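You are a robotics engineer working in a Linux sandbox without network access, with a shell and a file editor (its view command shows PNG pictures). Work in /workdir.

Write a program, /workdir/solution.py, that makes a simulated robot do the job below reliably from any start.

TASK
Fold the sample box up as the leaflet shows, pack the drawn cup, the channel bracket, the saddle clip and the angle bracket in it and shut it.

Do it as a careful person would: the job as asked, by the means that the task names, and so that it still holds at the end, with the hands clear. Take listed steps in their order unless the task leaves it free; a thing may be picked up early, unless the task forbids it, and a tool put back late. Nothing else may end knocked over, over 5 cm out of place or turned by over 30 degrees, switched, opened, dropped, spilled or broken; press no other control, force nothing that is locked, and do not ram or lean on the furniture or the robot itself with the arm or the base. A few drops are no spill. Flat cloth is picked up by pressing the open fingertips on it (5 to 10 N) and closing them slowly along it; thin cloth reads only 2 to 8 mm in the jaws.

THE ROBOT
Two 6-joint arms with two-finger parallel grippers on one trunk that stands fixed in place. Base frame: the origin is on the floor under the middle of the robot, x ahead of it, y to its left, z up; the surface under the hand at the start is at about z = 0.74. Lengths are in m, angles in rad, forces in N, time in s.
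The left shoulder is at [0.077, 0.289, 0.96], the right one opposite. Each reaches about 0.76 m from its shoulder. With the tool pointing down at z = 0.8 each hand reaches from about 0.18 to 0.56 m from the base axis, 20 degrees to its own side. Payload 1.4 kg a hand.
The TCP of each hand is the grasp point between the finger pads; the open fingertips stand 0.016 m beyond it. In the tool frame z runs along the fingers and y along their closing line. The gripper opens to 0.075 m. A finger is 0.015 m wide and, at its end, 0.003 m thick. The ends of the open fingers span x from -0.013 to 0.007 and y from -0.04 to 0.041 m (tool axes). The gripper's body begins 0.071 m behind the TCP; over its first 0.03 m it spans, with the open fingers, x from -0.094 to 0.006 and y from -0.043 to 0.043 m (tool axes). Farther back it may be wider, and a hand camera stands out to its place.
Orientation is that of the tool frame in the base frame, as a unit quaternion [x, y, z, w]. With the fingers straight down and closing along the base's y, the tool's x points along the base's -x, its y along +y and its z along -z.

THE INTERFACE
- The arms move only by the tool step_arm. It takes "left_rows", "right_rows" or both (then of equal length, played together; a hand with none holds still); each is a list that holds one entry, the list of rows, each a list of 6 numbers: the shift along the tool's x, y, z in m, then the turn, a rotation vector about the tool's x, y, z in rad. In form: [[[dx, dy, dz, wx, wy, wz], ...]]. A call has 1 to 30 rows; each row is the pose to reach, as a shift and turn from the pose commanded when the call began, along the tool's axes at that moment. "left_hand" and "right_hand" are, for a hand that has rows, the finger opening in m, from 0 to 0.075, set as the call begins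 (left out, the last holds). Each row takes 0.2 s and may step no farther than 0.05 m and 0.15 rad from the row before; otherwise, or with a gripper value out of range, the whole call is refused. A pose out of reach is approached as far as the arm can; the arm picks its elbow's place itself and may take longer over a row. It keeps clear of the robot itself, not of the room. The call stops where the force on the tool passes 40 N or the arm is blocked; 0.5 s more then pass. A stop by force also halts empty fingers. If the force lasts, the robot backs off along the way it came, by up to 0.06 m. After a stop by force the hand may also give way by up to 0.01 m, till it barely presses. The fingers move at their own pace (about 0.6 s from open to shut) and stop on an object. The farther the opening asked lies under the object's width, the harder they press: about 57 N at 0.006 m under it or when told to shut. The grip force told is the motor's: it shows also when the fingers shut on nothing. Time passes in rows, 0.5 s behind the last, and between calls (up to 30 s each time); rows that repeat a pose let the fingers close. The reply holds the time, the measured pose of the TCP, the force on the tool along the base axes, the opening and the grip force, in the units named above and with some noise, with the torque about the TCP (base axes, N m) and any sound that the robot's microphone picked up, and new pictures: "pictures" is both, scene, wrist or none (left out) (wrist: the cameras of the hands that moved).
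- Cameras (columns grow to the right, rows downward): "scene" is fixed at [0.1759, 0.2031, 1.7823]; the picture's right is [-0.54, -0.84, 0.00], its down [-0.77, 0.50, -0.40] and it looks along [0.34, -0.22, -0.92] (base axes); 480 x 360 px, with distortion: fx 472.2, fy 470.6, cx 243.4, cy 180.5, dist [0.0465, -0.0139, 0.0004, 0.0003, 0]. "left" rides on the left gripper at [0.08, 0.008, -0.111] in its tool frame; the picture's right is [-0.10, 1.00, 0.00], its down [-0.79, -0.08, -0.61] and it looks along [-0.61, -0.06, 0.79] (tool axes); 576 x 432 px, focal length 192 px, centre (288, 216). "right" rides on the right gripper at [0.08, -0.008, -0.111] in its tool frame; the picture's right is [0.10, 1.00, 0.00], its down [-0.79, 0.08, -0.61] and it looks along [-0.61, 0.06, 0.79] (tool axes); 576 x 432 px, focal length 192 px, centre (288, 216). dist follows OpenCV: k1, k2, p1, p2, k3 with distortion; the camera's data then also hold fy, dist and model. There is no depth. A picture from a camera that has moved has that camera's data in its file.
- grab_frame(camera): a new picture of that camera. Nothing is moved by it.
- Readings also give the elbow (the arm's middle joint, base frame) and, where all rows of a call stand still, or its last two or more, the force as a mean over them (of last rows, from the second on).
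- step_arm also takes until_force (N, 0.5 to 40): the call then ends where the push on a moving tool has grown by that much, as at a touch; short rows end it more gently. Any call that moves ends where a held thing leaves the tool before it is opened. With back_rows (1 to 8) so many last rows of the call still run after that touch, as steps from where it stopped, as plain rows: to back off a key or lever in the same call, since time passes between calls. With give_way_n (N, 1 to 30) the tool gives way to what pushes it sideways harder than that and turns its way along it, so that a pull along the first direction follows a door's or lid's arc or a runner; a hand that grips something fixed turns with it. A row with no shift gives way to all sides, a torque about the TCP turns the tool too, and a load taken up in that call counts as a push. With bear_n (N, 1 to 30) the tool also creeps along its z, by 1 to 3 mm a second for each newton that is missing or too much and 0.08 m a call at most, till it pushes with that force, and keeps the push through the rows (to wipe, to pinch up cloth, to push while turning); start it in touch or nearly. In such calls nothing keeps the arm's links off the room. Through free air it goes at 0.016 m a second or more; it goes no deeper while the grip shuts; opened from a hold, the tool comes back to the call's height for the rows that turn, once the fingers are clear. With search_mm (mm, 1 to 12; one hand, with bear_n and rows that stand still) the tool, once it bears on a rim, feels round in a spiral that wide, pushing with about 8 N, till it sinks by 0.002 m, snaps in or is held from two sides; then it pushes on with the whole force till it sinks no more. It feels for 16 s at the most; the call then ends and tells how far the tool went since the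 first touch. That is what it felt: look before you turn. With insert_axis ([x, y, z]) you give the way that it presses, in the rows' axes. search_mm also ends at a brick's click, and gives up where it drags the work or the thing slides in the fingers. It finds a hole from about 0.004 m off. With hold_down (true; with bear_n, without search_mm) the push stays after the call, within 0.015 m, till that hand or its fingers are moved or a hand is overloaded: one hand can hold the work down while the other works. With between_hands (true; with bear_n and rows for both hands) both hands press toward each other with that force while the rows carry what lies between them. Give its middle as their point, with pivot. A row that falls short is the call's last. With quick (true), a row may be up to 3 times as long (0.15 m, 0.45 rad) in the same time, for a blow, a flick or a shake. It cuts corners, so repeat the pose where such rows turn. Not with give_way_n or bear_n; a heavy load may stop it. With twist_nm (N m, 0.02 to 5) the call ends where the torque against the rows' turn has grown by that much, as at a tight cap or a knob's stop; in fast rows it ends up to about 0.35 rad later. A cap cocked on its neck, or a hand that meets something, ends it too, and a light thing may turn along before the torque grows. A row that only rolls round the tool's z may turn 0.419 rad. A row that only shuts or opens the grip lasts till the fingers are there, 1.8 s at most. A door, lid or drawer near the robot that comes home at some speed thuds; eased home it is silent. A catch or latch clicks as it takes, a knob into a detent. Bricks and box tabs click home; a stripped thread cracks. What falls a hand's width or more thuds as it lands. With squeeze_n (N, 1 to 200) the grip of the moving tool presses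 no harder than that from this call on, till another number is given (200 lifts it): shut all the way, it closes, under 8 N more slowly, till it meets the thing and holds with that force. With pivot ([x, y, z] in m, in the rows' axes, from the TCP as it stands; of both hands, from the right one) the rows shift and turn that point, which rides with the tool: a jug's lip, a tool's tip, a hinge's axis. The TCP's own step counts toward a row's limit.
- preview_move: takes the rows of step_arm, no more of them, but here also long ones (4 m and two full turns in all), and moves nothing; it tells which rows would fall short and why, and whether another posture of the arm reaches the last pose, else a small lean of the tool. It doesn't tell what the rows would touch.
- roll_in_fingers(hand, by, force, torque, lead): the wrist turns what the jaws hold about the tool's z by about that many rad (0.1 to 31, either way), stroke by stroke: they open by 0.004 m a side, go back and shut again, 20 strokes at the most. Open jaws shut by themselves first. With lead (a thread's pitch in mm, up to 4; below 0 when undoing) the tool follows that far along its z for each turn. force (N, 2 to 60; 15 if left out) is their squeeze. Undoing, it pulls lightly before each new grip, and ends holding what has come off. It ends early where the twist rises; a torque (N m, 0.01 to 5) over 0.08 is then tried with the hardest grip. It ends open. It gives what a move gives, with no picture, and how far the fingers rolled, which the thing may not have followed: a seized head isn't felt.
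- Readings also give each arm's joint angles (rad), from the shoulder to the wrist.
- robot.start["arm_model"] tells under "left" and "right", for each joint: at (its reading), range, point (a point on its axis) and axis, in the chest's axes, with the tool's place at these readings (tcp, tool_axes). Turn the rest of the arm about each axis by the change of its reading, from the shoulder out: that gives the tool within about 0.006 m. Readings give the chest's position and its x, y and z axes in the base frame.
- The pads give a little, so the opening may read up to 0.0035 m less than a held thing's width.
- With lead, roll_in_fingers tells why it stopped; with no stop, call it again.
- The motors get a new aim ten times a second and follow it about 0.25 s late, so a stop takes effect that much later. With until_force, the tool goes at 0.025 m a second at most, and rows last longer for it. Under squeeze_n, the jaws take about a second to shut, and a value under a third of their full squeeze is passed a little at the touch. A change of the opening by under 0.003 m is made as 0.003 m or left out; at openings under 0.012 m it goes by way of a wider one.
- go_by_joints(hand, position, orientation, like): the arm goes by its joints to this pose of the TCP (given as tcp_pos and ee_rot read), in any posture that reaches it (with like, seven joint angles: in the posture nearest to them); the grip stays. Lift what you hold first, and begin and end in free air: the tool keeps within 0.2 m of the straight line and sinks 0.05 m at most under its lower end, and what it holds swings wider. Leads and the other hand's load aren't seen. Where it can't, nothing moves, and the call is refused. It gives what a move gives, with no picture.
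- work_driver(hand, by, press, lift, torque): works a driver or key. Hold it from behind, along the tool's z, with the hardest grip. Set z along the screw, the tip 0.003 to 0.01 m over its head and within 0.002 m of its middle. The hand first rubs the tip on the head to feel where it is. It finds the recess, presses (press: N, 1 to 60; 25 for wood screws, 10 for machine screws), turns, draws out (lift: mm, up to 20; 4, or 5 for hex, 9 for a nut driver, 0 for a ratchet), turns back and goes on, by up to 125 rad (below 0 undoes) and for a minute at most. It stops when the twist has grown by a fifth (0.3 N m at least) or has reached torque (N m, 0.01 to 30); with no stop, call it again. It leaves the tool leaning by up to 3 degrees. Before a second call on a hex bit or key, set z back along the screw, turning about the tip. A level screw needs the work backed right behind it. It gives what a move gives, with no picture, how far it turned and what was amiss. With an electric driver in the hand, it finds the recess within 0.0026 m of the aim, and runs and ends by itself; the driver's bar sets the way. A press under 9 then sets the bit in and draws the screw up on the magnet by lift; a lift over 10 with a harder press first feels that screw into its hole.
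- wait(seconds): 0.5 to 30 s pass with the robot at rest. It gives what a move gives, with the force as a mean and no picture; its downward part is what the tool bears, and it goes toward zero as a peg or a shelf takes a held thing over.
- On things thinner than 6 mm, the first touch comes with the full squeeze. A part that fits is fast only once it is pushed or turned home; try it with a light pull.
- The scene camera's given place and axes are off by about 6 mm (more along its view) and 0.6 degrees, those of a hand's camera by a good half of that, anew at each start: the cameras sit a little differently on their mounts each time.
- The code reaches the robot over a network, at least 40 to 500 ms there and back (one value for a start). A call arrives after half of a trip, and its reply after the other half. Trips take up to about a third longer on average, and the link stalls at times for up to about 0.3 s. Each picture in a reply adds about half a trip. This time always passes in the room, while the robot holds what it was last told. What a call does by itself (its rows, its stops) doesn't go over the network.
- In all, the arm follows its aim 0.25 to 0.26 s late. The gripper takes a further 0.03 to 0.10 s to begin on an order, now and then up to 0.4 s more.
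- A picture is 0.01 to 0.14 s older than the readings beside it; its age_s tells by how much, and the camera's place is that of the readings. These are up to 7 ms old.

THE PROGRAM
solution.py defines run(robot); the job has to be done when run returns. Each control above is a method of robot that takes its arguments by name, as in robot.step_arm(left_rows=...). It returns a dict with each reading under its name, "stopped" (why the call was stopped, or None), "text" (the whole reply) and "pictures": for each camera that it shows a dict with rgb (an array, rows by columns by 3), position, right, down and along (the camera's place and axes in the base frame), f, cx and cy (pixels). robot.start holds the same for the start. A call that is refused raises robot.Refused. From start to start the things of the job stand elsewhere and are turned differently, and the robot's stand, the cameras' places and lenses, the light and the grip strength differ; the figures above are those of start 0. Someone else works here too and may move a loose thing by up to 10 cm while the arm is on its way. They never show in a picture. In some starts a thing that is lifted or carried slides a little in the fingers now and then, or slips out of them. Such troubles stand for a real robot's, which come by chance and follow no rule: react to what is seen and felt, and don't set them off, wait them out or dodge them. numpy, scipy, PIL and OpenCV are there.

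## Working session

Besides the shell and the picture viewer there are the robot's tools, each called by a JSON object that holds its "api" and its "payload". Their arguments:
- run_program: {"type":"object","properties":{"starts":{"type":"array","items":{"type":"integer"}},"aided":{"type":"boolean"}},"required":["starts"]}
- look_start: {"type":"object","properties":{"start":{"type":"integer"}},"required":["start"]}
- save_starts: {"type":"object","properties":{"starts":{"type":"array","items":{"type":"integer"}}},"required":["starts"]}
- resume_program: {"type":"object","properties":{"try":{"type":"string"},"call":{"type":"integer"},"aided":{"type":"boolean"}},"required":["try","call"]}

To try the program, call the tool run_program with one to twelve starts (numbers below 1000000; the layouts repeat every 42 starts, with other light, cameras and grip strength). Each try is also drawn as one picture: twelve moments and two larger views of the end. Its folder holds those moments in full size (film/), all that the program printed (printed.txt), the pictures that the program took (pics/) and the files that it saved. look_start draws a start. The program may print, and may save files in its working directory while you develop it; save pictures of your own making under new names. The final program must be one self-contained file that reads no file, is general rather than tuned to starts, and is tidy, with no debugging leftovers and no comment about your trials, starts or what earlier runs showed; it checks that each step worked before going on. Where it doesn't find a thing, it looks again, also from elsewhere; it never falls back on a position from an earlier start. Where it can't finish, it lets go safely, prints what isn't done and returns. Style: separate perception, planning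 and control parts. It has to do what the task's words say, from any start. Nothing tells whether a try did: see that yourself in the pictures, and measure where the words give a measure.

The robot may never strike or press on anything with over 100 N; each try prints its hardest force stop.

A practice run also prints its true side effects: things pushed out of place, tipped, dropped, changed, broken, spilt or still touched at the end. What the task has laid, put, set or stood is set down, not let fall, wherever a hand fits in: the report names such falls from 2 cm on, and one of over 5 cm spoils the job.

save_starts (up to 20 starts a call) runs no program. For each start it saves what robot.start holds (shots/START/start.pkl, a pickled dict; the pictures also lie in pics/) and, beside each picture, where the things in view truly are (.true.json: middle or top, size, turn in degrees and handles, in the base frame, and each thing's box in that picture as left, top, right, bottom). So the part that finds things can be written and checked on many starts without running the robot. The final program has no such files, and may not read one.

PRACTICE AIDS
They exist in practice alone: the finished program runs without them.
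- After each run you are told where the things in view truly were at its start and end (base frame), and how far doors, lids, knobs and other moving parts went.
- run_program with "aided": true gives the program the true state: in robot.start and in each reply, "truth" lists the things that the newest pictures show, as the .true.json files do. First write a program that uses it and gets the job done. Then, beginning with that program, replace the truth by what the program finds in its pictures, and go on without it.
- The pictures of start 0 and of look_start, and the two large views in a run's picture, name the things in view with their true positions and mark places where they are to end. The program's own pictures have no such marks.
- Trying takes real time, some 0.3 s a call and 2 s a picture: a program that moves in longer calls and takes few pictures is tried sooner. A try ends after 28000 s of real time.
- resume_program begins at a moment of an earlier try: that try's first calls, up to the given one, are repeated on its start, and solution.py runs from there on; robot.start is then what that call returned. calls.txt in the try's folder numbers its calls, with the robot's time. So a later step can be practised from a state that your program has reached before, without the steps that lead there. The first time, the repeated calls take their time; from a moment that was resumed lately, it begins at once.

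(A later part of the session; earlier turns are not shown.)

```bash
cd /workdir; cat src/s5_partfind.py src/s6_eyes.py src/s7_control.py src/s8_plan.py dev/j1.py dev/layer.py
```

```text
# ======================================================================================== perception: table and parts

CELL = 0.004
SQUARE = np.array([(i, j, 0) for i in (-1, 0, 1) for j in (-1, 0, 1)])
GRID = np.stack([*np.meshgrid(np.arange(0.1, 1.0, CELL), np.arange(-0.8, 0.8, CELL), indexing='ij'), np.full((225, 400), TABLE)], -1)


def disc(radius):
    size = 2 * int(radius / CELL) + 1
    return cv2.getStructuringElement(cv2.MORPH_ELLIPSE, (size, size))


def from_above(views, layer, height=0.0):
    """A layer of the views, laid on the table's grid and averaged with the sharper views first; and how sharply each cell is seen."""
    total, weights = 0.0, 1e-6
    for view in views:
        pixels, sight = view.project(GRID + height * UP), view.eye - GRID
        distance = np.linalg.norm(sight, axis=2)
        weight = pick(view.free, pixels) * np.minimum((view.focal[0] * CELL / distance) ** 2 * (sight[..., 2] / distance) ** 2, 6)
        total, weights = total + weight * pick(layer(view), pixels), weights + weight
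    return (total / weights).astype(np.float32), weights


class Table:
    """The table's outline, where it is known to be bare, and what stands tall on it."""

    def __init__(self, views):
        blue, sharpness = from_above(views, lambda view: view.table)
        card = from_above(views, lambda view: view.card)[0]
        bare = cv2.morphologyEx(((blue > 0.5) & (sharpness > 0.1)).astype(np.uint8), cv2.MORPH_OPEN, disc(0.016))
        count, labels, stats, _ = cv2.connectedComponentsWithStats(bare)
        large = [i for i in range(1, count) if stats[i, cv2.CC_STAT_AREA] > 0.1 * stats[1:, cv2.CC_STAT_AREA].max()]
        if not large:
            raise Trouble('the table is not in sight')
        self.top = np.zeros_like(bare)
        cv2.fillConvexPoly(self.top, cv2.convexHull(cv2.findNonZero(np.isin(labels, large).astype(np.uint8))), 1)
        self.inset = (cv2.distanceTransform(self.top, cv2.DIST_L2, 5) - cv2.distanceTransform(1 - self.top, cv2.DIST_L2, 5)) * CELL
        tall = cv2.morphologyEx(((blue + card < 0.6) & (sharpness > 0.1) & (self.inset > 0)).astype(np.uint8), cv2.MORPH_OPEN, disc(0.04))
        self.clear = cv2.distanceTransform(self.top * (1 - tall) * (sharpness > 0.1), cv2.DIST_L2, 5) * CELL
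        behind_foot = np.cumsum(tall, 0) * CELL
        tops = (GRID + np.minimum(1.3 * behind_foot, 0.22)[..., None] * UP)[::4, ::6][tall[::4, ::6] == 1]
        self.tall = np.c_[np.vstack([tops, (2, 0, 0)]), np.full(len(tops) + 1, 0.01)]

    @staticmethod
    def at(layer, places):
        """A layer's values under places in the room."""
        cells = (np.atleast_2d(places)[:, :2] - GRID[0, 0, :2]) / CELL
        return pick(layer, cells[:, ::-1], beyond=-1.0)


def metal(view):
    """How much each pixel differs from table and card: by its colour, or by its brightness against its surroundings."""
    light = view.layers[..., 3]
    around = cv2.medianBlur((light * 40).astype(np.uint8), 41) / 40
    return np.maximum(ramp(view.hue, 0.1, 0.3), ramp(abs(light - around), 0.2, 0.4)).astype(np.float32) * (1 - view.card)


def likely_places(views, table, near=None, radius=0.0):
    """Places on the table at which something small stands out, the clearest first."""
    strange, sharpness = from_above(views, metal, PART_HEIGHT / 3)
    known = ((sharpness > 0.15) & (table.inset > 0.006)).astype(np.float32)
    inner, outer = (cv2.blur(strange * known, (size, size)) / (cv2.blur(known, (size, size)) + 0.05) for size in (9, 25))
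    score = cv2.GaussianBlur(inner - 1.2 * outer, (0, 0), 1) * (table.clear > 0.01) * known
    if near is not None:
        score *= np.linalg.norm((GRID - near)[..., :2], axis=2) < radius
    peaks = (score > 0.12) & (score == cv2.dilate(score, disc(0.024)))
    return list(GRID[peaks][np.argsort(-score[peaks])][:10])


def edge_ways(view):
    """For each pixel how clearly an edge runs there, as the doubled angle of its normal; then the brightness."""
    light = view.layers[..., 3]
    gx, gy = (cv2.Sobel(light, cv2.CV_32F, *order, scale=0.125) for order in ((1, 0), (0, 1)))
    xx, yy, xy = (cv2.GaussianBlur(product, (0, 0), 0.8) for product in (gx * gx, gy * gy, gx * gy))
    energy = xx + yy + max(0.0006, 3 * float(np.median((xx + yy)[view.table + view.card > 0.5])))
    return np.dstack([(xx - yy) / energy * view.free, 2 * xy / energy * view.free, light])


def part_scores(views, shape, places, yaw):
    """How well a shape at this yaw fits the views at each of some places that lie close together, from 0 to 1."""
    turn, total, count = rz(yaw), 0.0, 1e-6
    for view in views:
        eye = (view.eye - places.mean(0)) @ turn
        seen = shape.in_sight(shape.edge, eye)
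        points = places[:, None] + shape.edge[seen] @ turn.T
        middle = points[len(points) // 2]
        tangent = view.project(middle + 0.001 * shape.along[seen] @ turn.T) - view.project(middle)
        weight, double = np.minimum(np.linalg.norm(tangent, axis=1), 1.2), 2 * np.arctan2(tangent[:, 1], tangent[:, 0])
        ways = pick(view.edge_ways, view.project(points))
        total = total - (ways[..., 0] * np.cos(double) + ways[..., 1] * np.sin(double)) @ weight
        count += weight.sum()
        for hole in shape.holes[shape.in_sight(shape.holes[:, :3], eye)]:
            ring = turn @ hole[:3] + np.array([np.zeros(3)] + [heading(a) * (hole[3] + 0.0025) for a in np.arange(6) * np.pi / 3])
            light = pick(view.edge_ways, view.project(places[:, None] + ring))[..., 2]
            total = total + 8 * weight.mean() * ramp(np.median(light[:, 1:], axis=1) - light[:, 0], 0.1, 0.5)
            count += 8 * weight.mean()
    return total / count


def match_part(views, name, place):
    """The pose near a place in which the named part fits the sharpest views best."""
    def sharpness(view):
        sight = view.eye - place
        return pick(view.free, view.project(place + SQUARE * 0.025)).mean() ** 3 * view.focal[0] * sight[2] / (sight @ sight)

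    views = sorted(views, key=sharpness)[-3:]
    views = [view for view in views if sharpness(view) >= 0.5 * sharpness(views[-1])]
    for view in views:
        if view.edge_ways is None:
            view.edge_ways = edge_ways(view)
    part, yaws = Part(name, place, 0, 0), np.arange(0, SHAPES[name].period, rad(7.5))
    for step, count in ((0.0018, 8), (0.0007, 3)):
        places = part.middle + step * np.array([(i, j, 0) for i in range(-count, count + 1) for j in range(-count, count + 1)])
        scores = np.array([part_scores(views, part.shape, places, yaw) for yaw in yaws])
        i, j = np.unravel_index(scores.argmax(), scores.shape)
        part = Part(name, places[j], yaws[i], scores[i, j])
        yaws = part.yaw + rad(np.arange(-4.5, 5, 1.5))
    return part


def find_parts(views, names, places, least=0.4):
    """Shares out the places among the named parts, the best fit first."""
    found = {}
    for part in sorted((match_part(views, name, place) for name in names for place in places), key=lambda part: -part.match):
        apart = all(np.linalg.norm(part.middle - other.middle) > 0.024 for other in found.values())
        if part.match > least and apart and part.name not in found:
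            found[part.name] = part
    return found


# ======================================================================================== perception: taking pictures

class Eyes:
    """Takes pictures and gives them as views, placed by the calibration and with the robot masked out."""

    def __init__(self, rig):
        self.rig = rig
        self.samples = {camera: [shot['rgb']] for camera, shot in rig.reading['pictures'].items()}
        self.tints = {}

    def view(self, camera):
        shot = self.rig.call('grab_frame', camera=camera)['pictures'][camera]
        if camera in self.samples:
            self.samples[camera].append(shot['rgb'])
            self.tints[camera] = table_tint(self.samples[camera])
            if len(self.samples[camera]) > 3:
                del self.samples[camera]
        arms = self.rig.arms
        view = View(camera, shot, self.tints[camera], *((arms[camera].joints, arms[camera].drift) if camera in arms else ()))
        self.rig.calibration.place(view)
        view.mask(np.vstack([arm.balls()[:-len(CAMERA_BALLS) if hand == camera else None] for hand, arm in arms.items()]))
        return view


def register(view, box, calibration):
    """Finds the wobble with which a view from a badly known camera shows the flat blank where it lies. Tells whether it fits."""
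    seen = search_box([view], box, 0.08, box.yaw + rad(np.arange(-12, 13, 3)))
    turn = box.yaw - seen.yaw
    shift = box.middle + rz(turn) @ (view.eye - seen.middle) - view.eye
    by_wobble = calibration.place(view)[1] * np.array([1, 1, 1, 0.2, 0.2, 0.2])[:, None]
    view.wobble = np.linalg.solve(by_wobble.T @ by_wobble + 1e-4 * np.eye(6), by_wobble.T @ np.r_[shift, 0, 0, 0.2 * turn])
    fit_box([view], box, calibration, (20, 14, 9, 5, 3, 3), shift=1e-4, wobble=0.04)
    quality, amount = box_quality([view], box)
    return quality > 0.7 and amount > 40


# ======================================================================================== control

JOINT_LAG = np.array([0.004, 0.013, 0.010, 0.009, 0.008, 0.007])
JOINT_STIFFNESS = np.array([80.0, 80, 80, 10, 10, 10])
COMMAND_LOW, COMMAND_HIGH = np.maximum(JOINT_LOW + 0.01, (-9, -9, 0.38, -9, -9, -9)), JOINT_HIGH - 0.01
NO_FORCE = np.zeros(3)


class Stopped(Trouble):
    """The robot ended a move before its last row."""


class Rig:
    """Both arms and the newest readings."""

    def __init__(self, robot, calibration):
        self.robot, self.calibration, self.reading = robot, calibration, robot.start
        self.arms = {hand: Arm(self, hand) for hand in SIDE}

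    def call(self, control, **arguments):
        self.reading = {**self.reading, **getattr(self.robot, control)(**arguments)}
        return self.reading

    def wait(self, seconds):
        self.call('wait', seconds=seconds)

    def move(self, ways, step=0.035, turn=0.11, gaps=None, hold=0, **options):
        """Moves arms together through their waypoints, {arm: [(place, axes) or (place, axes, force), ...]}."""
        paths = {arm: arm.path(way, step, turn) for arm, way in ways.items()}
        length = max(map(len, paths.values())) + hold
        rows = {arm: [arm.command] for arm in paths}
        for i in range(length):
            aims = {arm: arm.aim(*path[min(i, len(path) - 1)]) for arm, path in paths.items()}
            strides = {arm: (p - rows[arm][-1][0], turn_between(rows[arm][-1][1], R)) for arm, (p, R) in aims.items()}
            pieces = 1 + int(max(max(np.linalg.norm(shift) / 0.048, np.linalg.norm(spin) / 0.14) for shift, spin in strides.values()))
            for arm, (shift, spin) in strides.items():
                p, R = rows[arm][-1]
                rows[arm] += [(p + shift * k / pieces, R @ rotation(spin * k / pieces)) for k in range(1, pieces + 1)]
        for arm, gap in (gaps or {}).items():
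            arm.gap, options[arm.hand + '_hand'] = gap, float(gap)
        for first in range(1, len(rows[next(iter(rows))]), 20):
            for arm, poses in rows.items():
                p0, R0 = arm.command
                options[arm.hand + '_rows'] = [[np.r_[(p - p0) @ R0, turn_between(R0, R)].tolist() for p, R in poses[first:first + 20]]]
                arm.command = poses[first:first + 20][-1]
            if self.call('step_arm', **options)['stopped']:
                for arm in self.arms.values():
                    arm.take_reading()
                raise Stopped(self.reading['stopped'])
            options = {name: value for name, value in options.items() if not name.endswith('_hand')}


class Arm:
    """One soft arm. Its goal is the place of a chosen point of the hand, the tool's axes and the force to push with there.

    The commands lead the goal by the joints' friction and by what the joints give under that force.
    """

    def __init__(self, rig, hand):
        self.rig, self.hand, self.point = rig, hand, TIP
        self.wobble, self.gap = np.zeros(6), self.opening
        self.take_reading()

    def take_reading(self):
        reading = self.rig.reading
        self.command = np.array(reading[self.hand + '_tcp_pos']), Rotation.from_quat(reading[self.hand + '_ee_rot']).as_matrix()
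        self.drift, self.trim, self.anchored = np.zeros(6), np.zeros(6), False
        self.goal, self.q_goal = (*self.pose(), NO_FORCE), self.joints

    @property
    def other(self):
        return next(arm for arm in self.rig.arms.values() if arm is not self)

    @property
    def joints(self):
        return np.delete(self.rig.reading[self.hand + '_joint angles'], 2)

    @property
    def opening(self):
        return self.rig.reading[self.hand + '_finger_gap']

    def joint_error(self, q):
        return self.rig.calibration.joint_error(self.hand, q, self.drift) + self.wobble

    def posture(self):
        return Posture(self.hand, self.joints + self.joint_error(self.joints))

    def pose(self):
        posture = self.posture()
        return posture.p + posture.R @ self.point, posture.R

    def balls(self):
        return self.posture().balls(self.opening)

    def slack(self, p, R):
        """How far (rad) the joints stay from their limits with the chosen point at p."""
        q, slack = joints_for(self.hand, p - R @ self.point, R)
        q = q - self.joint_error(q)
        return min(slack, (q - COMMAND_LOW).min(), (COMMAND_HIGH - q).min())

    def use_point(self, point):
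        p, R, force = self.goal
        self.goal, self.point = (p + R @ (point - self.point), R, force), np.asarray(point, float)

    def path(self, way, step, turn):
        path = [self.goal]
        for p, R, *push in way:
            (p0, R0, force0), force = path[-1], np.asarray(push[0], float) if push else NO_FORCE
            spin = turn_between(R0, R)
            count = 1 + int(0.999 * max(np.linalg.norm(p - p0) / step, np.linalg.norm(spin) / turn, np.linalg.norm(force - force0) / 3))
            path += [(p0 + (p - p0) * k, R0 @ rotation(spin * k), force0 + (force - force0) * k) for k in np.arange(1, count + 1) / count]
        return path[1:]

    def aim(self, p, R, force):
        """Takes this as the goal and gives the pose to command for it."""
        q = joints_for(self.hand, p - R @ self.point, R)[0]
        give = Posture(self.hand, q).jacobian(p)[:3].T @ force / JOINT_STIFFNESS
        self.drift = np.clip(self.drift + (q - self.joint_error(q) - self.q_goal) / 0.003, -1, 1)
        q = np.clip(q - self.joint_error(q), COMMAND_LOW, COMMAND_HIGH)
        self.goal, self.q_goal = (p, R, force), q
        command = Posture(self.hand, np.clip(q + JOINT_LAG * self.drift + self.trim + give, COMMAND_LOW, COMMAND_HIGH))
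        return command.p, command.R

    def move(self, *way, gap=None, **options):
        self.rig.move({self: way or [self.goal]}, gaps=None if gap is None else {self: gap}, **options)

    def rise(self, height, **options):
        """Stops pushing, then goes straight up."""
        p, R, _ = self.goal
        self.move((p, R), (p + UP * height, R), **options)

    def settle(self):
        """In free air: works off what friction has left of the way to the goal."""
        for _ in range(3):
            if np.linalg.norm(self.pose()[0] - self.goal[0]) < 0.0012:
                break
            miss = self.q_goal - self.joints
            clear = abs(miss) > 0.0012
            self.trim = self.trim + np.where(clear & (miss * self.drift > 0) & (abs(self.drift) > 0.9), miss, 0)
            self.drift = np.where(clear, np.sign(miss), self.drift)
            self.move()
        self.trim = self.trim * 0.5

    def lack(self, *ways):
        """The further force along each of these ways that would bring the chosen point to its goal."""
        place, ways = self.pose()[0], np.array(ways)
        jacobian = ways @ self.posture().jacobian(place)[:3]
        return np.linalg.solve(jacobian / JOINT_STIFFNESS @ jacobian.T, ways @ (self.goal[0] - place))

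    def anchor(self):
        """In free air: commands a pose outright, so that the rows that follow start from a known one."""
        p, R = self.command
        try:
            self.rig.call('go_by_joints', hand=self.hand, position=p.tolist(), orientation=Rotation.from_matrix(R).as_quat().tolist())
        except self.rig.robot.Refused:
            return
        self.anchored = True


# ======================================================================================== planning

def rest_pose(hand):
    return np.array([0.3, 0.42 * SIDE[hand], TABLE + 0.17]), frame((0.25, 0, -1), (-1, 0, 0))


def survey_poses(hand, box):
    """Poses from which a hand's camera sees the blank, spread so that they tell the joints' errors apart."""
    s = SIDE[hand]
    middle = np.clip(box.at(0, 70, 0), (0.33, -0.04, TABLE), (0.42, 0.04, TABLE))
    for shift, z, x in (((0.0, 0.12, 0.14), (0, 0, -1), (-1, 0, 0)),
                        ((0.0, 0.24, 0.13), (0, 0, -1), (-0.2, 1, 0)),
                        ((-0.02, 0.16, 0.08), (0.1, -0.7, -1), (0, 1, 0)),
                        ((0.04, 0.1, 0.09), (0, -1.1, -1), (-1, 0, 0)),
                        ((-0.04, 0.11, 0.07), (-0.25, 0, -1), (-1, 0, 0)),
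                        ((-0.04, -0.02, 0.1), (0.1, 0, -1), (-1, -1.2, 0)),
                        ((-0.03, 0.13, 0.1), (0.2, 0.45, -1), (-1, 0, 0)),
                        ((-0.06, 0.06, 0.13), (0.45, -0.2, -1), (-1, 0, 0)),
                        ((0.03, 0.2, 0.22), (0.35, -0.1, -1), (-1, 0.6, 0))):
        mirrored = np.array([1, s, 1])
        yield middle + shift * mirrored, frame(z * mirrored, x * mirrored)


def clearance(arm, poses, room, gap, load=None):
    """The least room that is left round an arm in these poses, beyond what the other arm and the trunk need."""
    postures = [Posture(arm.hand, np.clip(joints_for(arm.hand, p - R @ arm.point, R)[0], COMMAND_LOW, COMMAND_HIGH)) for p, R in poses]
    balls = np.vstack([posture.balls(gap) for posture in postures])
    if load is not None:
        balls = np.vstack([balls] + [np.c_[posture.p + load[:, :3] @ posture.R.T, load[:, 3]] for posture in postures])
    return min(room.gap_to(balls), balls_apart(balls, arm.other.balls()) - 0.015, trunk_gap(balls) - 0.005)


def route(arm, p, R, room, gap, load=None):
    """Waypoints that go up no higher than needed, over to p while the joints turn evenly, and down."""
    p0, R0, _ = arm.goal
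    q0, q1 = (joints_for(arm.hand, place - axes @ arm.point, axes)[0] for place, axes in ((p0, R0), (p, R)))
    shares = np.linspace(0, 1, 2 + int(max(np.linalg.norm(p - p0) / 0.033, abs(q1 - q0).max() / 0.09)))
    turning = [R0] + [Posture(arm.hand, q0 + (q1 - q0) * share).R for share in shares[1:-1]] + [R]
    best = (-np.inf, None)
    for height in (0.0, 0.045, 0.07, 0.09, 0.12, 0.15, 0.19, 0.23):
        a, b = (np.r_[place[:2], max(place[2], TABLE + height)] for place in (p0, p))
        way = [(a + (b - a) * share, axes) for share, axes in zip(shares, turning)]
        merit = min(clearance(arm, way, room, gap, load), 0.015) - 0.01 * height
        if merit > best[0]:
            best = (merit, way + [(p, R)])
        if merit > 0.012:
            break
    return best[1]


class Room:
    def __init__(self): self.box=None
    def gap_to(self, balls):
        return min((balls[:, 2] - balls[:, 3]).min() - TABLE - 0.018, self.box.gap_to(balls) if self.box else 1)
class Job:
    def __init__(self, robot):
        self.calibration = Calibration()
        self.rig = Rig(robot, self.calibration)
        self.eyes, self.room = Eyes(self.rig), Room()
    def travel(self, arm, p, R, gap=None, load=None):
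        arm.move(*route(arm, p, R, self.room, max(arm.gap, gap or 0), load), gap=gap)
    def rest(self, arm):
        arm.use_point(TIP)
        self.travel(arm, *rest_pose(arm.hand))
    def calibrate(self):
        arms = self.rig.arms.values()
        for arm in sorted(arms, key=lambda arm: -SIDE[arm.hand] * arm.goal[0][1]):
            self.rest(arm)
            e0=arm.q_goal-arm.joints
            arm.anchor()
            note('anchor',e0*1000,(arm.q_goal-arm.joints)*1000)
        views = [self.eyes.view(camera) for camera in ('scene', *SIDE)]
        box = search_box(views, Box((0.42, 0), 0, 1), 0.3, rad(np.arange(-180, 180, 5)))
        if np.cos(box.yaw) < 0:
            box = Box(box.middle, wrap(box.yaw + np.pi), -1)
        kept = []
        self.survey = views
        for arm in arms:
            for p, R in survey_poses(arm.hand, box):
                sl=arm.slack(p, R)
                if sl > -0.1:
                    self.travel(arm, p, R)
                    view = self.eyes.view(arm.hand)
                    self.survey.append(view)
                    ok=register(view, box, self.calibration)
                    note(arm.hand,round(sl,2),ok,np.round(box_quality([view],box),2),(view.wobble*1000).round(),((arm.q_goal-arm.joints)*1000).round())
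                    if ok:
                        kept.append(view)
                        box = fit_box(kept, box, self.calibration, (3, 3), shift=0.03, wobble=0.002, calibrate=True)
                else: note('skip',sl)
            self.rest(arm)
        if register(views[0], box, self.calibration): kept.append(views[0])
        box = fit_box(kept, box, self.calibration, (3, 3), shift=0.03, wobble=0.002, calibrate=True)
        self.room.box = box
        T=TRUTH['sample box']
        note('box err',((box.middle[:2]-T['centre'][:2])*1000).round(1),round(np.degrees(wrap(box.yaw-rad(T['yaw']),np.pi)),2),'wobble',(np.std([v.wobble for v in kept],0)*1000).round(1))
        note('cal',(self.calibration.values*1000).round(1))
        DUMP['cal']=(box,self.calibration,[(v.camera,v.index,v.joints,v.wobble,v in kept) for v in self.survey],self.eyes.tints)
    def work(self):
        self.calibrate()
        for n in ('drawn cup','channel bracket','saddle clip','angle bracket'):
            if n not in TRUTH: continue
            c=np.array(TRUTH[n]['centre']); arm=self.rig.arms['left' if c[1]>0 else 'right']; out=unit((c-shoulder(arm.hand))*[1,1,0])
            for a,z in ((0,0.07),(1.2,0.04),(-1.2,0.04),(0,0.03)):
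                x=-rz(a)@out; p=c*[1,1,0]+[0,0,TABLE+z]-x*0.01; R=frame((0,0,-1),x)
                if arm.slack(p,R)>0:
                    self.travel(arm,p,R); v=self.eyes.view(arm.hand); DUMP.setdefault('parts',[]).append((n,v.camera,v.index,v.joints))
            self.rest(arm)
def run(robot):
    Job(robot).work()


# ---------------------------------------------------------------- development layer
import pickle, base64, traceback, time
np.set_printoptions(precision=3, suppress=True, linewidth=200)
TRUTH, DUMP, NOTES, LOG, COUNT = {}, {}, [], [], {'scene': 0, 'left': 0, 'right': 0}
RESUME = None; CLOCK = [0]
def note(*a):
    NOTES.append(f"[{len(LOG)} t{CLOCK[0]:.0f}] " + ' '.join(f'{x:.3g}' if isinstance(x, float) else str(x) for x in a))
def absorb(r):
    CLOCK[0] = r.get('clock', CLOCK[0])
    for t in r.get('truth') or []: TRUTH[t['name']] = dict(t, call=len(LOG))
class Recorder:
    def __init__(s, robot): s._r = robot; s.start = robot.start; s.Refused = robot.Refused; absorb(robot.start)
    def __getattr__(s, name):
        f = getattr(s._r, name)
        def call(**kw):
            try: r = f(**kw)
            except s.Refused as e: note('REFUSED', name, str(e)[:200]); raise
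            small = {k: v for k, v in r.items() if k != 'pictures'}
            small['pictures'] = {c: {k: v for k, v in p.items() if k != 'rgb'} for c, p in (r.get('pictures') or {}).items()}
            for c in small['pictures']: COUNT[c] += 1; small['pictures'][c]['index'] = COUNT[c]
            LOG.append((name, kw, small)); absorb(r)
            for l in r['text'].split('\n'):
                if l != 'taken' and (not l.startswith(('left', 'right', 'chest', 'clock', 'stops so', 'truth')) or 'reach' in l or 'short' in l): note('   >', l[:170])
            return r
        return call
_view = Eyes.view
def view(self, camera):
    v = _view(self, camera); v.index = COUNT[camera]; DUMP.setdefault('views', {})[camera, v.index] = (len(LOG), v.joints, self.tints[camera], {h: (a.balls().astype('f4')) for h, a in self.rig.arms.items()}, v.drift); return v
Eyes.view = view
def plain(o):
    if isinstance(o, dict): return {k: plain(v) for k, v in o.items()}
    if isinstance(o, (list, tuple)): return [plain(v) for v in o]
    if hasattr(o, '__dict__'): return {'__class__': type(o).__name__, **plain(o.__dict__)}
    return o
_run = run
def run(robot):
    t0 = time.process_time()
    try: _run(Recorder(robot))
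    except Exception: note(traceback.format_exc()); print(traceback.format_exc()[-300:])
    finally:
        note('cpu', round(time.process_time() - t0))
        open('notes.txt', 'w').write('\n'.join(NOTES) + '\n'); pickle.dump((LOG, plain(DUMP)), open('log.pkl', 'wb'))
```

```bash
cd /workdir; cat dev/ops.py; for f in e7 e8 e9 e13 e14 exp; do echo "#### $f"; cat dev/$f.py; done
```

```text
UP=np.array([0,0,1.]); rad=np.radians
class Crease:
    def __init__(s,b,org,e,a,L,lean=0,name=''):
        s.b=b; s.org=np.array([*org,1.5]); s.e0=np.array([*e,0.]); s.a0=np.array([*a,0.]); s.L=L; s.lean=rad(lean); s.name=name
    @property
    def e(s): return s.b.V(*s.e0)
    @property
    def a(s): return s.b.V(*s.a0)
    def dir(s,th): return s.e*np.cos(rad(th))+UP*np.sin(rad(th))
    def at(s,r,th=0,z=0): return s.b.W(*s.org)+(s.dir(th)*r+UP*z)/1000
    def R(s,tilt): return frame(-s.dir(90+tilt)*np.cos(s.lean)-s.a*np.sin(s.lean),s.a)
    def finger(s,gap,outer): return np.array([0.004*min(1,s.lean/0.15),np.sign(s.R(0)[:,1]@s.e)*(1 if outer else -1)*gap/2,0.016])
def hinge(g,n,d=0): return d if DRY else g.truth['sample box '+n]['now']
def dwell(g,t):
    if t: g.last=g.r.wait(seconds=t)
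def stroke(g,h,c,a1,inner=-16,press=24,squeeze=16,wait=0):
    gap=min(0.075,(c.L-inner+7)/1000); N=-UP*press; a0=-2
    g.point(h,c.finger(gap,False))
    g.move({h:[(c.at(inner,0,25),c.R(a0))]},gaps={h:gap})
    g.move({h:[(c.at(inner,0,5),c.R(a0))]},step=0.008);g.settle(h)
    P=c.at(inner,0,1.5)
    g.move({h:[(P,c.R(a0)),(P,c.R(a0),N)]},step=0.008,hold=1)
    g.move({h:[(P,c.R(a0),N)]},gaps={h:0.02},squeeze_n=squeeze,hold=4)
    g.pt[h]=c.finger(gap-0.007 if DRY else g.last[h+'_finger_gap'],False); g.gap[h]=gap-0.007
    g.move({h:[(P,c.R(a1),N)]},turn=0.05,hold=int(wait*5),pictures='wrist' if V else None);V and g.show(h,f'a{a1}',c.b.B)
    g.move({h:[(P,c.R(a1)),(c.at(inner,0,8),c.R(a1))]},gaps={h:gap},hold=1,pictures='wrist');g.show(h,f'open',c.b.B); c.b.update()
def hold(g,h,P,R,N=25):
    g.point(h,[0.,0,0.016])
    g.move({h:[(P+UP*0.08,R)]},gaps={h:0.0},squeeze_n=200)
    g.move({h:[(P+UP*0.012,R)]})
    g.move({h:[(P,R),(P,R,-UP*N)]},step=0.008,hold=1)
def unhold(g,h,up=0.08):
    P,R,_=g.goal[h]; g.move({h:[(P,R),(P+UP*up,R)]})
V=False
def push_over(g,h,c,th0,top=150,tilt=0,wait=6):
    gap=0.07; R=c.R(tilt); g.point(h,c.finger(gap,True))
    g.move({h:[(c.at(c.L+6,0,15+c.L*np.sin(rad(th0))),R)]},gaps={h:gap},squeeze_n=200)
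    z0=2.5; hh=min(14,c.L*np.sin(rad(th0))-z0-1.5)
    def tip(th): return (c.at(c.L,th,-hh) if th<90 else c.at(c.L-max(hh,10),th))+c.dir(th-90)*0.0015
    g.move({h:[(tip(th0)+c.e*0.006,R)]},step=0.01);g.settle(h)
    t=0;n=0
    ths=[th0,*range(int(th0)+10,top-8,12),top,top,top]
    for i,th in enumerate(ths):
        if th<60: n=np.interp(th,[30,60],[8,4])
        if th>=60: hh=max(hh,10)
        if i: t=t+(2.5 if i<2 else 0.5 if i<4 else 0.)
        g.move({h:[(tip(th),R,c.dir(th+90)*t-c.dir(th)*n)]},step=0.006,pictures='wrist' if V and i%3==2 else None)
        if V and i%3==2: g.show(h,f'th{th:.0f} t{t:.1f} n{n:.1f}',c.b.B)
        if th<55: t+=0.8*g.lack(h,c.dir(th+90))[0]*(i>0)
        else: d=0.8*g.lack(h,[c.dir(th+90),-c.dir(th)]); t+=d[0]; n+=d[1]
        t=np.clip(t,0,14); n=np.clip(n,-8,10)
    dwell(g,wait)
    g.move({h:[g.goal[h]]},pictures='wrist');g.show(h,f'top t{t:.1f} n{n:.1f}',c.b.B)
    g.move({h:[(tip(th)+c.dir(th-90)*0.006,R) for th in range(top,65,-12)]},step=0.012)
    g.move({h:[(c.at(20,0,75),R)]},pictures='wrist');g.show(h,'released',c.b.B); c.b.update()
def ear(g,h,b,sx,sy,side,flip,top=150,wait=5,phi0=0,now=0):
    c=Crease(b,(sx*86.6,sy*78.2),(sx,0),(0,sy),51)
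    def pose(phi,side=88,z=0,turn=None):
        d=lambda phi: c.a*np.cos(rad(phi))+c.dir(side+90)*np.sin(rad(phi))
        return c.at(30+z,side)+d(phi)*(0.035 if flip>0 else 0.028),frame(-c.dir(side),d(phi if turn is None else turn)*flip)
    g.point(h,TIP)
    g.move({h:[pose(now,side,40,phi0)]},gaps={h:0.04},squeeze_n=200)
    g.move({h:[pose(now,side,0,phi0)]},step=0.015)
    g.move({h:[pose(phi0,side)]},gaps={h:0.0},hold=3,pictures='wrist' if V else None);V and g.show(h,'pinch',b.B)
    g.move({h:[pose(p) for p in np.linspace(phi0,top,21)]},turn=0.14,pictures='wrist' if V else None);V and g.show(h,'round',b.B)
    dwell(g,wait)
    g.move({h:[pose(p) for p in np.linspace(top,95,8)]},turn=0.14)
    g.move({h:[pose(95)]},gaps={h:0.024},hold=1)
    g.move({h:[pose(95,88,45)]},pictures='wrist');g.show(h,'off',b.B); b.update()
def chain(c,al,be,d): return c.at(51,al)+(6.8*c.dir(al+be/2)+d*c.dir(al+be)+1.5*c.dir(al+be-90))/1000
def lift_front(g,h,c,al0,be0,stages,wait=3,tilt=-10,deep=0.014,rim=None):
    gap=0.06; R=c.R(tilt); g.point(h,c.finger(gap,True)); u=c.dir(90+tilt)
    e0=chain(c,al0,be0,46.6); hh=min(deep,(e0[2]-0.7415)/u[2])
    def tip(al,be): return chain(c,al,be,46.6)-u*hh if al+be<90+tilt else chain(c,al,be,46.6-hh*1000)
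    g.move({h:[(e0+c.e*0.012+UP*0.025,R)]},gaps={h:gap},squeeze_n=200)
    g.move({h:[(tip(al0,be0)+c.e*0.007,R)]},step=0.01);g.settle(h)
    t=0;n=0;way=[(al0,be0)]
    for a,b_ in stages:
        a0,b0=way[-1]; k=int(np.ceil(max(abs(a+b_-a0-b0),1)/16)); way+=[(a0+(a-a0)*i/k,b0+(b_-b0)*i/k) for i in range(1,k+1)]
    for i,(al,be) in enumerate(way+way[-1:]):
        ps=al+be; r=unit(chain(c,al,be,46.6)-c.at(0)) if ps<45 else c.dir(ps); T=np.cross(np.cross(c.e,UP),r)
        if ps<45: n=4.5
        if i==1: t+=1.2
        g.move({h:[(tip(al,be),R,T*t-r*n)]},step=0.006,pictures='wrist' if V else None);V and g.show(h,f'{al:.0f} {be:.0f} t{t:.1f} n{n:.1f}',c.b.B)
        if ps<45: t+=0.8*g.lack(h,T)[0]*(i>0)
        else: d=0.8*g.lack(h,[T,-r]); t+=d[0]; n+=d[1]
        t=np.clip(t,0,9); n=np.clip(n,-6,8)
    if rim:
        f=3; o=c.at(51,90); w=25
        for i in range(12):
            d=g.tip(h)[0]-o; now=w if DRY else np.degrees(np.arctan2(-d@c.e,d[2]))
            if now>88: break
            if i: f=np.clip(f+(2 if now<w-12 else 0.7 if now<w-6 else -0.7 if now>w+3 else 0),0,16)
            w=min(max(now,0)+18,95); P=o+c.dir(90+w)*rim/1000
            g.move({h:[(P,R,c.dir(180+w-9)*f)]},step=0.006,hold=1,pictures='wrist');g.show(h,f'rim{now:.0f}>{w:.0f} f{f:.1f}',c.b.B)
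        dwell(g,wait)
        g.move({h:[(P+UP*0.01,R),(P+UP*0.03+c.e*0.02,R),(P+UP*0.05+c.e*0.07,R)]},step=0.012,pictures='wrist');g.show(h,'released',c.b.B)
        return
    dwell(g,wait)
    al,be=way[-1]; back=[(al*k,be*k) for k in np.linspace(1,0.45,6)]
    g.move({h:[(tip(a,b_)+c.dir(a+b_-90)*0.008,R) for a,b_ in back]},step=0.015)
    g.move({h:[(g.goal[h][0]+UP*0.04+c.e*0.02,R)]},pictures='wrist');g.show(h,'released',c.b.B)
def roll_over(g,h,c,al0,be0):
    gap=0.036; g.point(h,c.finger(gap,False)); d=24
    p=chain(c,al0,be0,d)+c.dir(al0+be0-90)*0.015
    g.move({h:[(p+UP*0.03,c.R(-12)),(p,c.R(-12))]},gaps={h:gap},squeeze_n=200,step=0.015)
    g.move({h:[(chain(c,al,be,d),c.R(-12)) for al,be in [(al0,be0),((al0+90)/2,be0+10),(90,max(be0+20,75))]]},step=0.008,pictures='wrist');g.show(h,'up',c.b.B)
    g.point(h,c.finger(gap,True)); F=2
    for z in (56,48,40,32,24,24):
        g.move({h:[(c.at(1.5,0,z),c.R(0),-UP*F-c.e*1.0)]},step=0.005,pictures='wrist');g.show(h,f'z{z} F{F:.1f}',c.b.B)
        F=np.clip(F+0.8*g.lack(h,-UP)[0],0,22)
    for gap in (0.026,0.016):
        g.pt[h]=c.finger(gap,True)
        g.move({h:[(c.at(1.5,0,20),c.R(0),-UP*F-c.e*1.0)]},gaps={h:gap},step=0.005,hold=2,pictures='wrist');g.show(h,f'gap F{F:.1f}',c.b.B)
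        F=np.clip(F+0.8*g.lack(h,-UP)[0],0,22)
    g.point(h,TIP); P=c.at(-3.4,0,18)
    g.move({h:[(P,c.R(0),-UP*F)]},gaps={h:0.0},hold=6,pictures='wrist');g.show(h,'pinch',c.b.B)
    g.move({h:[(P,c.R(0),-UP*15)]},hold=3,pictures='wrist');g.show(h,'down',c.b.B)
    g.move({h:[(P,c.R(0))]},gaps={h:0.03},hold=1)
    g.move({h:[(P+UP*0.07,c.R(0))]},pictures='wrist');g.show(h,'off',c.b.B)
def drag(g,b,t1,y1):
    RO={'left':frame([0.1,-0.3,-1],[-1,0,0]),'right':frame([0.1,0.3,-1],[-1,0,0])}
    at={'left':np.array([0,0.2,0.003]),'right':np.array([0,-0.05,0.003])}
    g.move({h:[(b.t+b.R@at[h]+[0,0,.04],RO[h])] for h in SIDE},gaps={h:0.0 for h in SIDE})
    g.move({h:[(b.t+b.R@at[h],RO[h]),(b.t+b.R@at[h],RO[h],[0,0,-4])] for h in SIDE},step=0.01,hold=1)
    P0={h:b.t+b.R@at[h] for h in SIDE}; d={h:t1+rz(y1)@at[h]-P0[h] for h in SIDE}
    g.move({h:[(P0[h],RO[h],unit(d[h])*2-UP*4),(P0[h]+d[h]*1.3,RO[h],unit(d[h])*2-UP*4),(P0[h]+d[h]*1.3,RO[h]),(P0[h]+d[h]*1.3+UP*0.08,RO[h])] for h in SIDE},step=0.02,pictures='wrist');g.show('left','dragged')
    if DRY: g.truth['sample box']['centre']=t1; g.truth['sample box']['yaw']=y1
    b.update()
def slide(g,h,b,t,yaw):
    g.point(h,TIP); R=b.O([0,0,-1],[-1,0,0]); P=b.W(0,-78.2,36)
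    g.move({h:[(P+UP*0.05,R)]},gaps={h:0.035},squeeze_n=30)
    g.move({h:[(P,R)]},step=0.015); g.move({h:[(P,R)]},gaps={h:0.0},hold=6)
    Rn=rz(rad(yaw)); P=np.array([*t,0.74])+Rn@[0,-0.0782,0.036]; R=Rn@frame([0,0,-1],[-1,0,0])
    g.move({h:[(P,R)]},step=0.02); g.move({h:[(P,R)]},gaps={h:0.035},hold=2,squeeze_n=200)
    g.move({h:[(P+UP*0.08,R)]},pictures='wrist');g.show(h,'slid',b.B)
    if DRY: g.truth['sample box']['centre']=t; g.truth['sample box']['yaw']=yaw
    b.update()
def lift_lid(g,h,b,fl,top=42):
    c=Crease(b,(0,81.6),(0,1),(-1,0),204.1); g.point(h,TIP)
    def pose(al,r=24,flex=0): return c.at(c.L,al)+c.dir(al+fl-flex)*r/1000,c.R(al+fl-flex-90)
    g.move({h:[pose(0,75)]},gaps={h:0.035},squeeze_n=200)
    g.move({h:[pose(0)]},step=0.015); g.move({h:[pose(0)]},gaps={h:0.0},hold=3);g.show(h,'pinch',b.B)
    g.move({h:[pose(a,flex=max(0,a+fl-112)) for a in np.linspace(0,top,13)]},step=0.02,pictures='wrist');g.show(h,'lifted',b.B)
    dwell(g,4)
    g.move({h:[pose(a,flex=max(0,a+fl-112)) for a in np.linspace(top,top*0.5,6)]},step=0.02)
    g.move({h:[pose(top*0.5,24,8)]},gaps={h:0.035},hold=2)
    g.move({h:[pose(top*0.5,62,8)]},pictures='wrist');g.show(h,'off',b.B)
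def sweep(g,h,b,al0,way,first=True):
    c=Crease(b,(-15,81.6),(0,1),(-1,0),51.1,lean=12); gap=0.07; R=c.R(-5); g.point(h,c.finger(gap,True))
    def tip(al,be):
        if al+be<85: return c.at(51.1,al)+c.dir(al+be)*0.153+c.e*0.002-c.dir(85)*0.016
        return c.at(51.1,al)+c.dir(al+be)*0.137+c.dir(al+be-90)*0.0015
    if first:
        g.move({h:[(tip(al0,0)+c.e*0.02+UP*0.07,R)]},gaps={h:gap},squeeze_n=200)
        g.move({h:[(tip(al0,0)+c.e*0.012,R)]},step=0.015)
    for al,be in way:
        F=c.dir(al+be+90)*1.0-c.dir(al+be)*(2 if al<50 else 0)
        g.move({h:[(tip(al,be),R,F)]},step=0.012,hold=1,pictures='wrist');g.show(h,f'{al},{be}',b.B)
def lift_wing(g,h,b,sx,top=82):
    c=Crease(b,(sx*78,81.6),(0,1),(-1,0),204.1); g.point(h,TIP)
    def pose(al,z=0):
        R=b.R@rx(rad(al)*0.2)@frame([0,0,-1],[0,1,0])
        return c.at(128,al)+c.dir(al+90)*0.028-R[:,2]*z/1000,R
    g.move({h:[pose(0,60)]},gaps={h:0.035},squeeze_n=12)
    g.move({h:[pose(0)]},step=0.015); g.move({h:[pose(0)]},gaps={h:0.0},hold=6);g.show(h,'pinch',b.B)
    g.move({h:[pose(a) for a in np.linspace(0,top,13)]},step=0.02,pictures='wrist');g.show(h,'lifted',b.B)
    dwell(g,5)
    g.move({h:[pose(a) for a in np.linspace(top,top*0.55,6)]},step=0.02)
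    g.move({h:[pose(top*0.55)]},gaps={h:0.03},hold=2,squeeze_n=200)
    g.move({h:[pose(top*0.55,85)]},pictures='both');g.show(h,'off',b.B)
def vpose(b,be,G=70):
    A=np.array([83.6,38.6]); d=np.array([-np.sin(rad(be)),np.cos(rad(be))]); o=np.array([81.6,52.6])+1.5*np.array([d[1],-d[0]])-A
    s=-o@d+np.sqrt((o@d)**2-o@o+G*G); u=(o+s*d)/G
    return b.W(0,*A),b.O([0,-u[1],u[0]],[-1,0,0])
def shut4(g,h,f,b,fl):
    P,R=vpose(b,50); g.move({h:[(g.goal[h][0],R)]})
    g.move({h:[(P+b.V(0,0.012,0.022),R),(P+b.V(0,0.014,0),R),(P+b.V(0,0.002,0),R)]},step=0.015)
    P,R=vpose(b,62);g.move({h:[(P,R,-UP*2)]},turn=0.06,pictures='wrist');g.show(h,'vblock',b.B)
    unhold(g,f,0.15);b.update()
    c=Crease(b,(0,81.6),(0,1),(-1,0),51.1,lean=12); g.point(f,c.finger(0.06,True))
    def pose(be,s,tau,F=(0,0,0),up=0): return c.at(51.1,90,up)+c.dir(90+be)*s/1000+c.dir(be)*0.0015,c.R(tau),b.V(*F)
    g.move({f:[pose(52,138,0,up=45)]},gaps={f:0.06},pictures='wrist');g.show(f,'above',b.B)
    g.move({f:[pose(52,138,0),pose(60,138,0,(0,0,-.5)),pose(66,136,0,(0,0,-1))]},step=0.012,pictures='wrist');g.show(f,'66',b.B)
    P,R=vpose(b,42)
    for w in ((66,116,0,(0,0.5,-1)),(66,100,0,(0,2,-1.5)),(66,87,0,(0,4,-2)),(71,87,4,(0,4,-2)),(76,87,8,(0,4,-2.5)),(80,87,11,(0,3,-2.5))):
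        g.move({f:[pose(*w)],h:[(P,R,b.V(0,-w[3][1]*0.9,0))]},step=0.008,hold=1,pictures='wrist');g.show(f,str(w[:2]),b.B)
    g.pt[f]=c.finger(0.075,True)
    g.move({f:[pose(80,88,8,(0,0,-2.5))],h:[(P,R)]},gaps={f:0.075},hold=2,pictures='wrist');g.show(f,'open',b.B)
    g.move({f:[pose(84,90,0,(0,0,-3)),pose(90,90,-8,(0,0,-4))]},hold=2,pictures='wrist');g.show(f,'flat',b.B)
    g.move({f:[pose(90,92,-8,up=20),pose(90,108,0,up=65)]},step=0.015,pictures='wrist');g.show(f,'up',b.B)
    g.move({h:[(P+b.V(0,0.05,0.05),R),(P+b.V(0,0.1,0.1),R)]},pictures='wrist');g.show(h,'away',b.B)
    g.point(f,TIP);b.update()
    g.move({f:[pose(90,135,15,up=70)]},gaps={f:0.0})
    g.move({f:[pose(90,135,15,(0,0,-3))]},step=0.01,hold=2,pictures='wrist');g.show(f,'down',b.B)
    dwell(g,10)
    g.move({f:[pose(90,135,15,up=70)]},step=0.015,pictures='wrist');g.show(f,'free',b.B)
    dwell(g,30)
    g.move({h:[g.goal[h]],f:[g.goal[f]]},pictures='both');g.show(h,'free',b.B)
#### e7
def body(robot):
    global V,G
    g=G=Rig(robot,OFF); b=Box(g); W,O=b.W,b.O; h='right'
    g.quiet=1;drag(g,b,np.array([0.385,-0.05,0.74]),0)
    if HOLD: hold(g,'left',W(*HOLD[0],3),O(*HOLD[1:]),30)
    for sx,n in ((1,'right side'),(-1,'left side')):
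        g.label='side%d'%sx
        c=Crease(b,(sx*86.6,-55),(sx,0),(0,-1),51,lean=10)
        g.point(h,TIP); g.move({h:[(c.at(20,0,75),c.R(0))]})
        stroke(g,h,c,15,wait=2);stroke(g,h,c,24,wait=2)
        push_over(g,h,c,max(10,hinge(g,n,15)),top=164)
    for sx,n in ((-1,'left side'),(1,'right side')):
        g.label='ear%d'%sx
        ear(g,h,b,sx,-1,hinge(g,n,85),sx,phi0=12 if sx<0 else 0,now=hinge(g,n.replace('side','front ear')))
    g.label='front'
    c=Crease(b,(-12,-139.4),(0,-1),(-1,0),46.6)
    g.point(h,TIP); g.move({h:[(c.at(10,0,75),c.R(0))]})
    V=False;stroke(g,h,c,24,inner=-20,wait=2,squeeze=11);stroke(g,h,c,30,inner=-20,wait=2,squeeze=11)
    g.move({h:[(c.at(-20,0,50),c.R(0))]})
    c=Crease(b,(-5,-81.6),(0,-1),(-1,0),51); now=lambda a,b:(hinge(g,'front wall',a),hinge(g,'inner wall',b/2)+hinge(g,'wall top',b/2))
    lift_front(g,h,c,*now(0,8),[(35,35)])
    g.quiet=0;lift_front(g,h,c,*now(15,12),[(55,25),(88,22)],deep=0.032,rim=19)
    roll_over(g,h,c,*now(55,55))
    if HOLD: unhold(g,'left')
    g.move({h:[g.goal[h]]},pictures='both')
HOLD=((-13,42),[0.27,-0.85,-1],[-1,0.13,0])
#### e8
def body(robot):
    global V,G
    g=G=robot.attach(Rig(robot,OFF)); b=Box(g); W,O=b.W,b.O
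    h='right'; g.point(h,TIP); R=O([0,0,-1],[-1,0,0]); P=W(0,-77.5,54)
    g.move({h:[(P+UP*0.03,R)]},gaps={h:0.0},squeeze_n=200)
    g.move({h:[(P+UP*0.006,R)]},step=0.01);g.settle(h)
    for F in (10,20,30):
        g.move({h:[(P,R,-UP*F)]},hold=5,pictures='wrist');g.show(h,f'rim{F}',b.B)
    unhold(g,'left',0.1)
    unhold(g,h,0.02);g.move({h:[g.goal[h]]},pictures='wrist');g.show(h,'free',b.B);b.update()
    hold(g,h,W(0,-76,54),O([0.1,0.6,-1],[-1,0,0]),20)
    h='left'
    ear(g,h,b,-1,1,90,-1,phi0=18,now=hinge(g,'left back ear'))
    ear(g,h,b,1,1,89,1,now=hinge(g,'right back ear'))
    g.move({h:[(W(40,290,110),O([0,0,-1],[0,1,0]))]})
    unhold(g,'right',0.06)
    R=O([0.27,0.85,-1],[-1,-0.13,0]); g.move({'right':[(W(-13,150,110),R)]})
    hold(g,'right',W(-13,150,3),R)
    for sx,n in ((1,'right lid wing'),(-1,'left lid wing')):
        c=Crease(b,(sx*82.1,243),(sx,0),(0,1),42.9,lean=10)
        g.point(h,TIP); g.move({h:[(c.at(20,0,75),c.R(0))]})
        stroke(g,h,c,15,inner=-20,wait=2);stroke(g,h,c,24,inner=-20,wait=2)
        push_over(g,h,c,max(10,hinge(g,n,15)),top=168)
    c=Crease(b,(-12,285.7),(0,1),(-1,0),42.8)
    g.point(h,TIP); g.move({h:[(c.at(20,0,75),c.R(0))]})
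    unhold(g,'right',0.01); hold(g,'right',W(-13,166,3),R,30)
    stroke(g,h,c,15,inner=-20,wait=2);stroke(g,h,c,24,inner=-20,wait=2)
    push_over(g,h,c,max(10,hinge(g,'lid flap',15)),top=125)
    unhold(g,'right',0.1)
    g.move({h:[g.goal[h]]},pictures='both')
#### e9
def body(robot):
    global V,G
    g=G=robot.attach(Rig(robot,OFF)); b=Box(g); W,O=b.W,b.O
    h='left';g.point(h,TIP)
    g.move({h:[(W(40,200,110),O([0,0,-1],[0,1,0]))]})
    unhold(g,'right',0.04)
    slide(g,'right',b,(0.395,-0.15),0)
    R=O([0.27,0.85,-1],[-1,-0.13,0]); g.move({'right':[(W(-13,150,110),R)]})
    hold(g,'right',W(-13,150,3),R)
    for sx,n in ((1,'right lid wing'),(-1,'left lid wing')):
        c=Crease(b,(sx*82.1,243),(sx,0),(0,1),42.9,lean=10)
        g.point(h,TIP); g.move({h:[(c.at(20,0,75),c.R(0))]})
        stroke(g,h,c,15,inner=-20,wait=2);stroke(g,h,c,19,inner=-20,wait=2)
        V=True;push_over(g,h,c,max(10,hinge(g,n,15)),top=165);V=False
    c=Crease(b,(-12,285.7),(0,1),(-1,0),42.8)
    g.point(h,TIP); g.move({h:[(c.at(20,0,75),c.R(0))]})
    unhold(g,'right',0.01); hold(g,'right',W(-13,166,3),R,25)
    stroke(g,h,c,15,inner=-20,wait=2);stroke(g,h,c,19,inner=-20,wait=2)
    push_over(g,h,c,max(10,hinge(g,'lid flap',15)),top=125)
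    unhold(g,'right',0.1)
    g.move({h:[g.goal[h]]},pictures='both')
#### e13
def body(robot):
    global V,G
    g=G=robot.attach(Rig(robot,OFF)); b=Box(g); W,O=b.W,b.O; h='left'
    g.point(h,TIP);g.move({h:[(W(0,380,110),O([0,0,-1],[-1,0,0]))]});slide(g,'right',b,(0.385,-0.02),0)
    R=O([0.2,1.6,-1],[-1,0,0]); P=W(35,-77,55)
    hold(g,'right',P,R,18); g.move({'right':[(P,R,b.V(0,4,-18))]})
    g.quiet=1;lift_wing(g,h,b,-1);g.move({h:[(W(-40,290,190),O([0,0,-1],[-1,0.3,0]))]},pictures='wrist');g.show(h,'look',b.B);al=max(25,hinge(g,'back wall',35)+0.75*hinge(g,'lid'))
    sweep(g,h,b,al-6,[(al,0),(50,0),(65,0),(80,0),(90,0),(90,15),(90,30),(90,46)]);g.quiet=0
    shut2(g,h,'right',b)
#### e14
def body(robot):
    global V,G
    g=G=robot.attach(Rig(robot,OFF)); b=Box(g); W,O=b.W,b.O; h='left'
    g.goal['right']=(*g.tip('right'),np.zeros(3));shut4(g,h,'right',b,69)
#### exp
OFF={'right':np.array([28,-30,16,-34,47,-23])/1000,'left':np.array([10,-19,-5,-22,19,24])/1000}
def run(robot):
    robot=Recorder(robot)
    try: body(robot)
    finally: robot.save()
class Box:
    def __init__(s,g): s.g=g; s.update()
    def update(s):
        b=s.g.truth['sample box']; s.t=np.array([*b['centre'][:2],0.74]); s.R=rz(np.radians(b['yaw'])); s.B=(s.R,s.t)
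    def W(s,x,y,z): return s.t+s.R@np.array([x,y,z])/1000
    def V(s,x,y,z): return s.R@np.array([x,y,z],float)
    def O(s,z,x): return s.R@frame(z,x)
    def L(s,p): return s.R.T@(p-s.t)*1000
```

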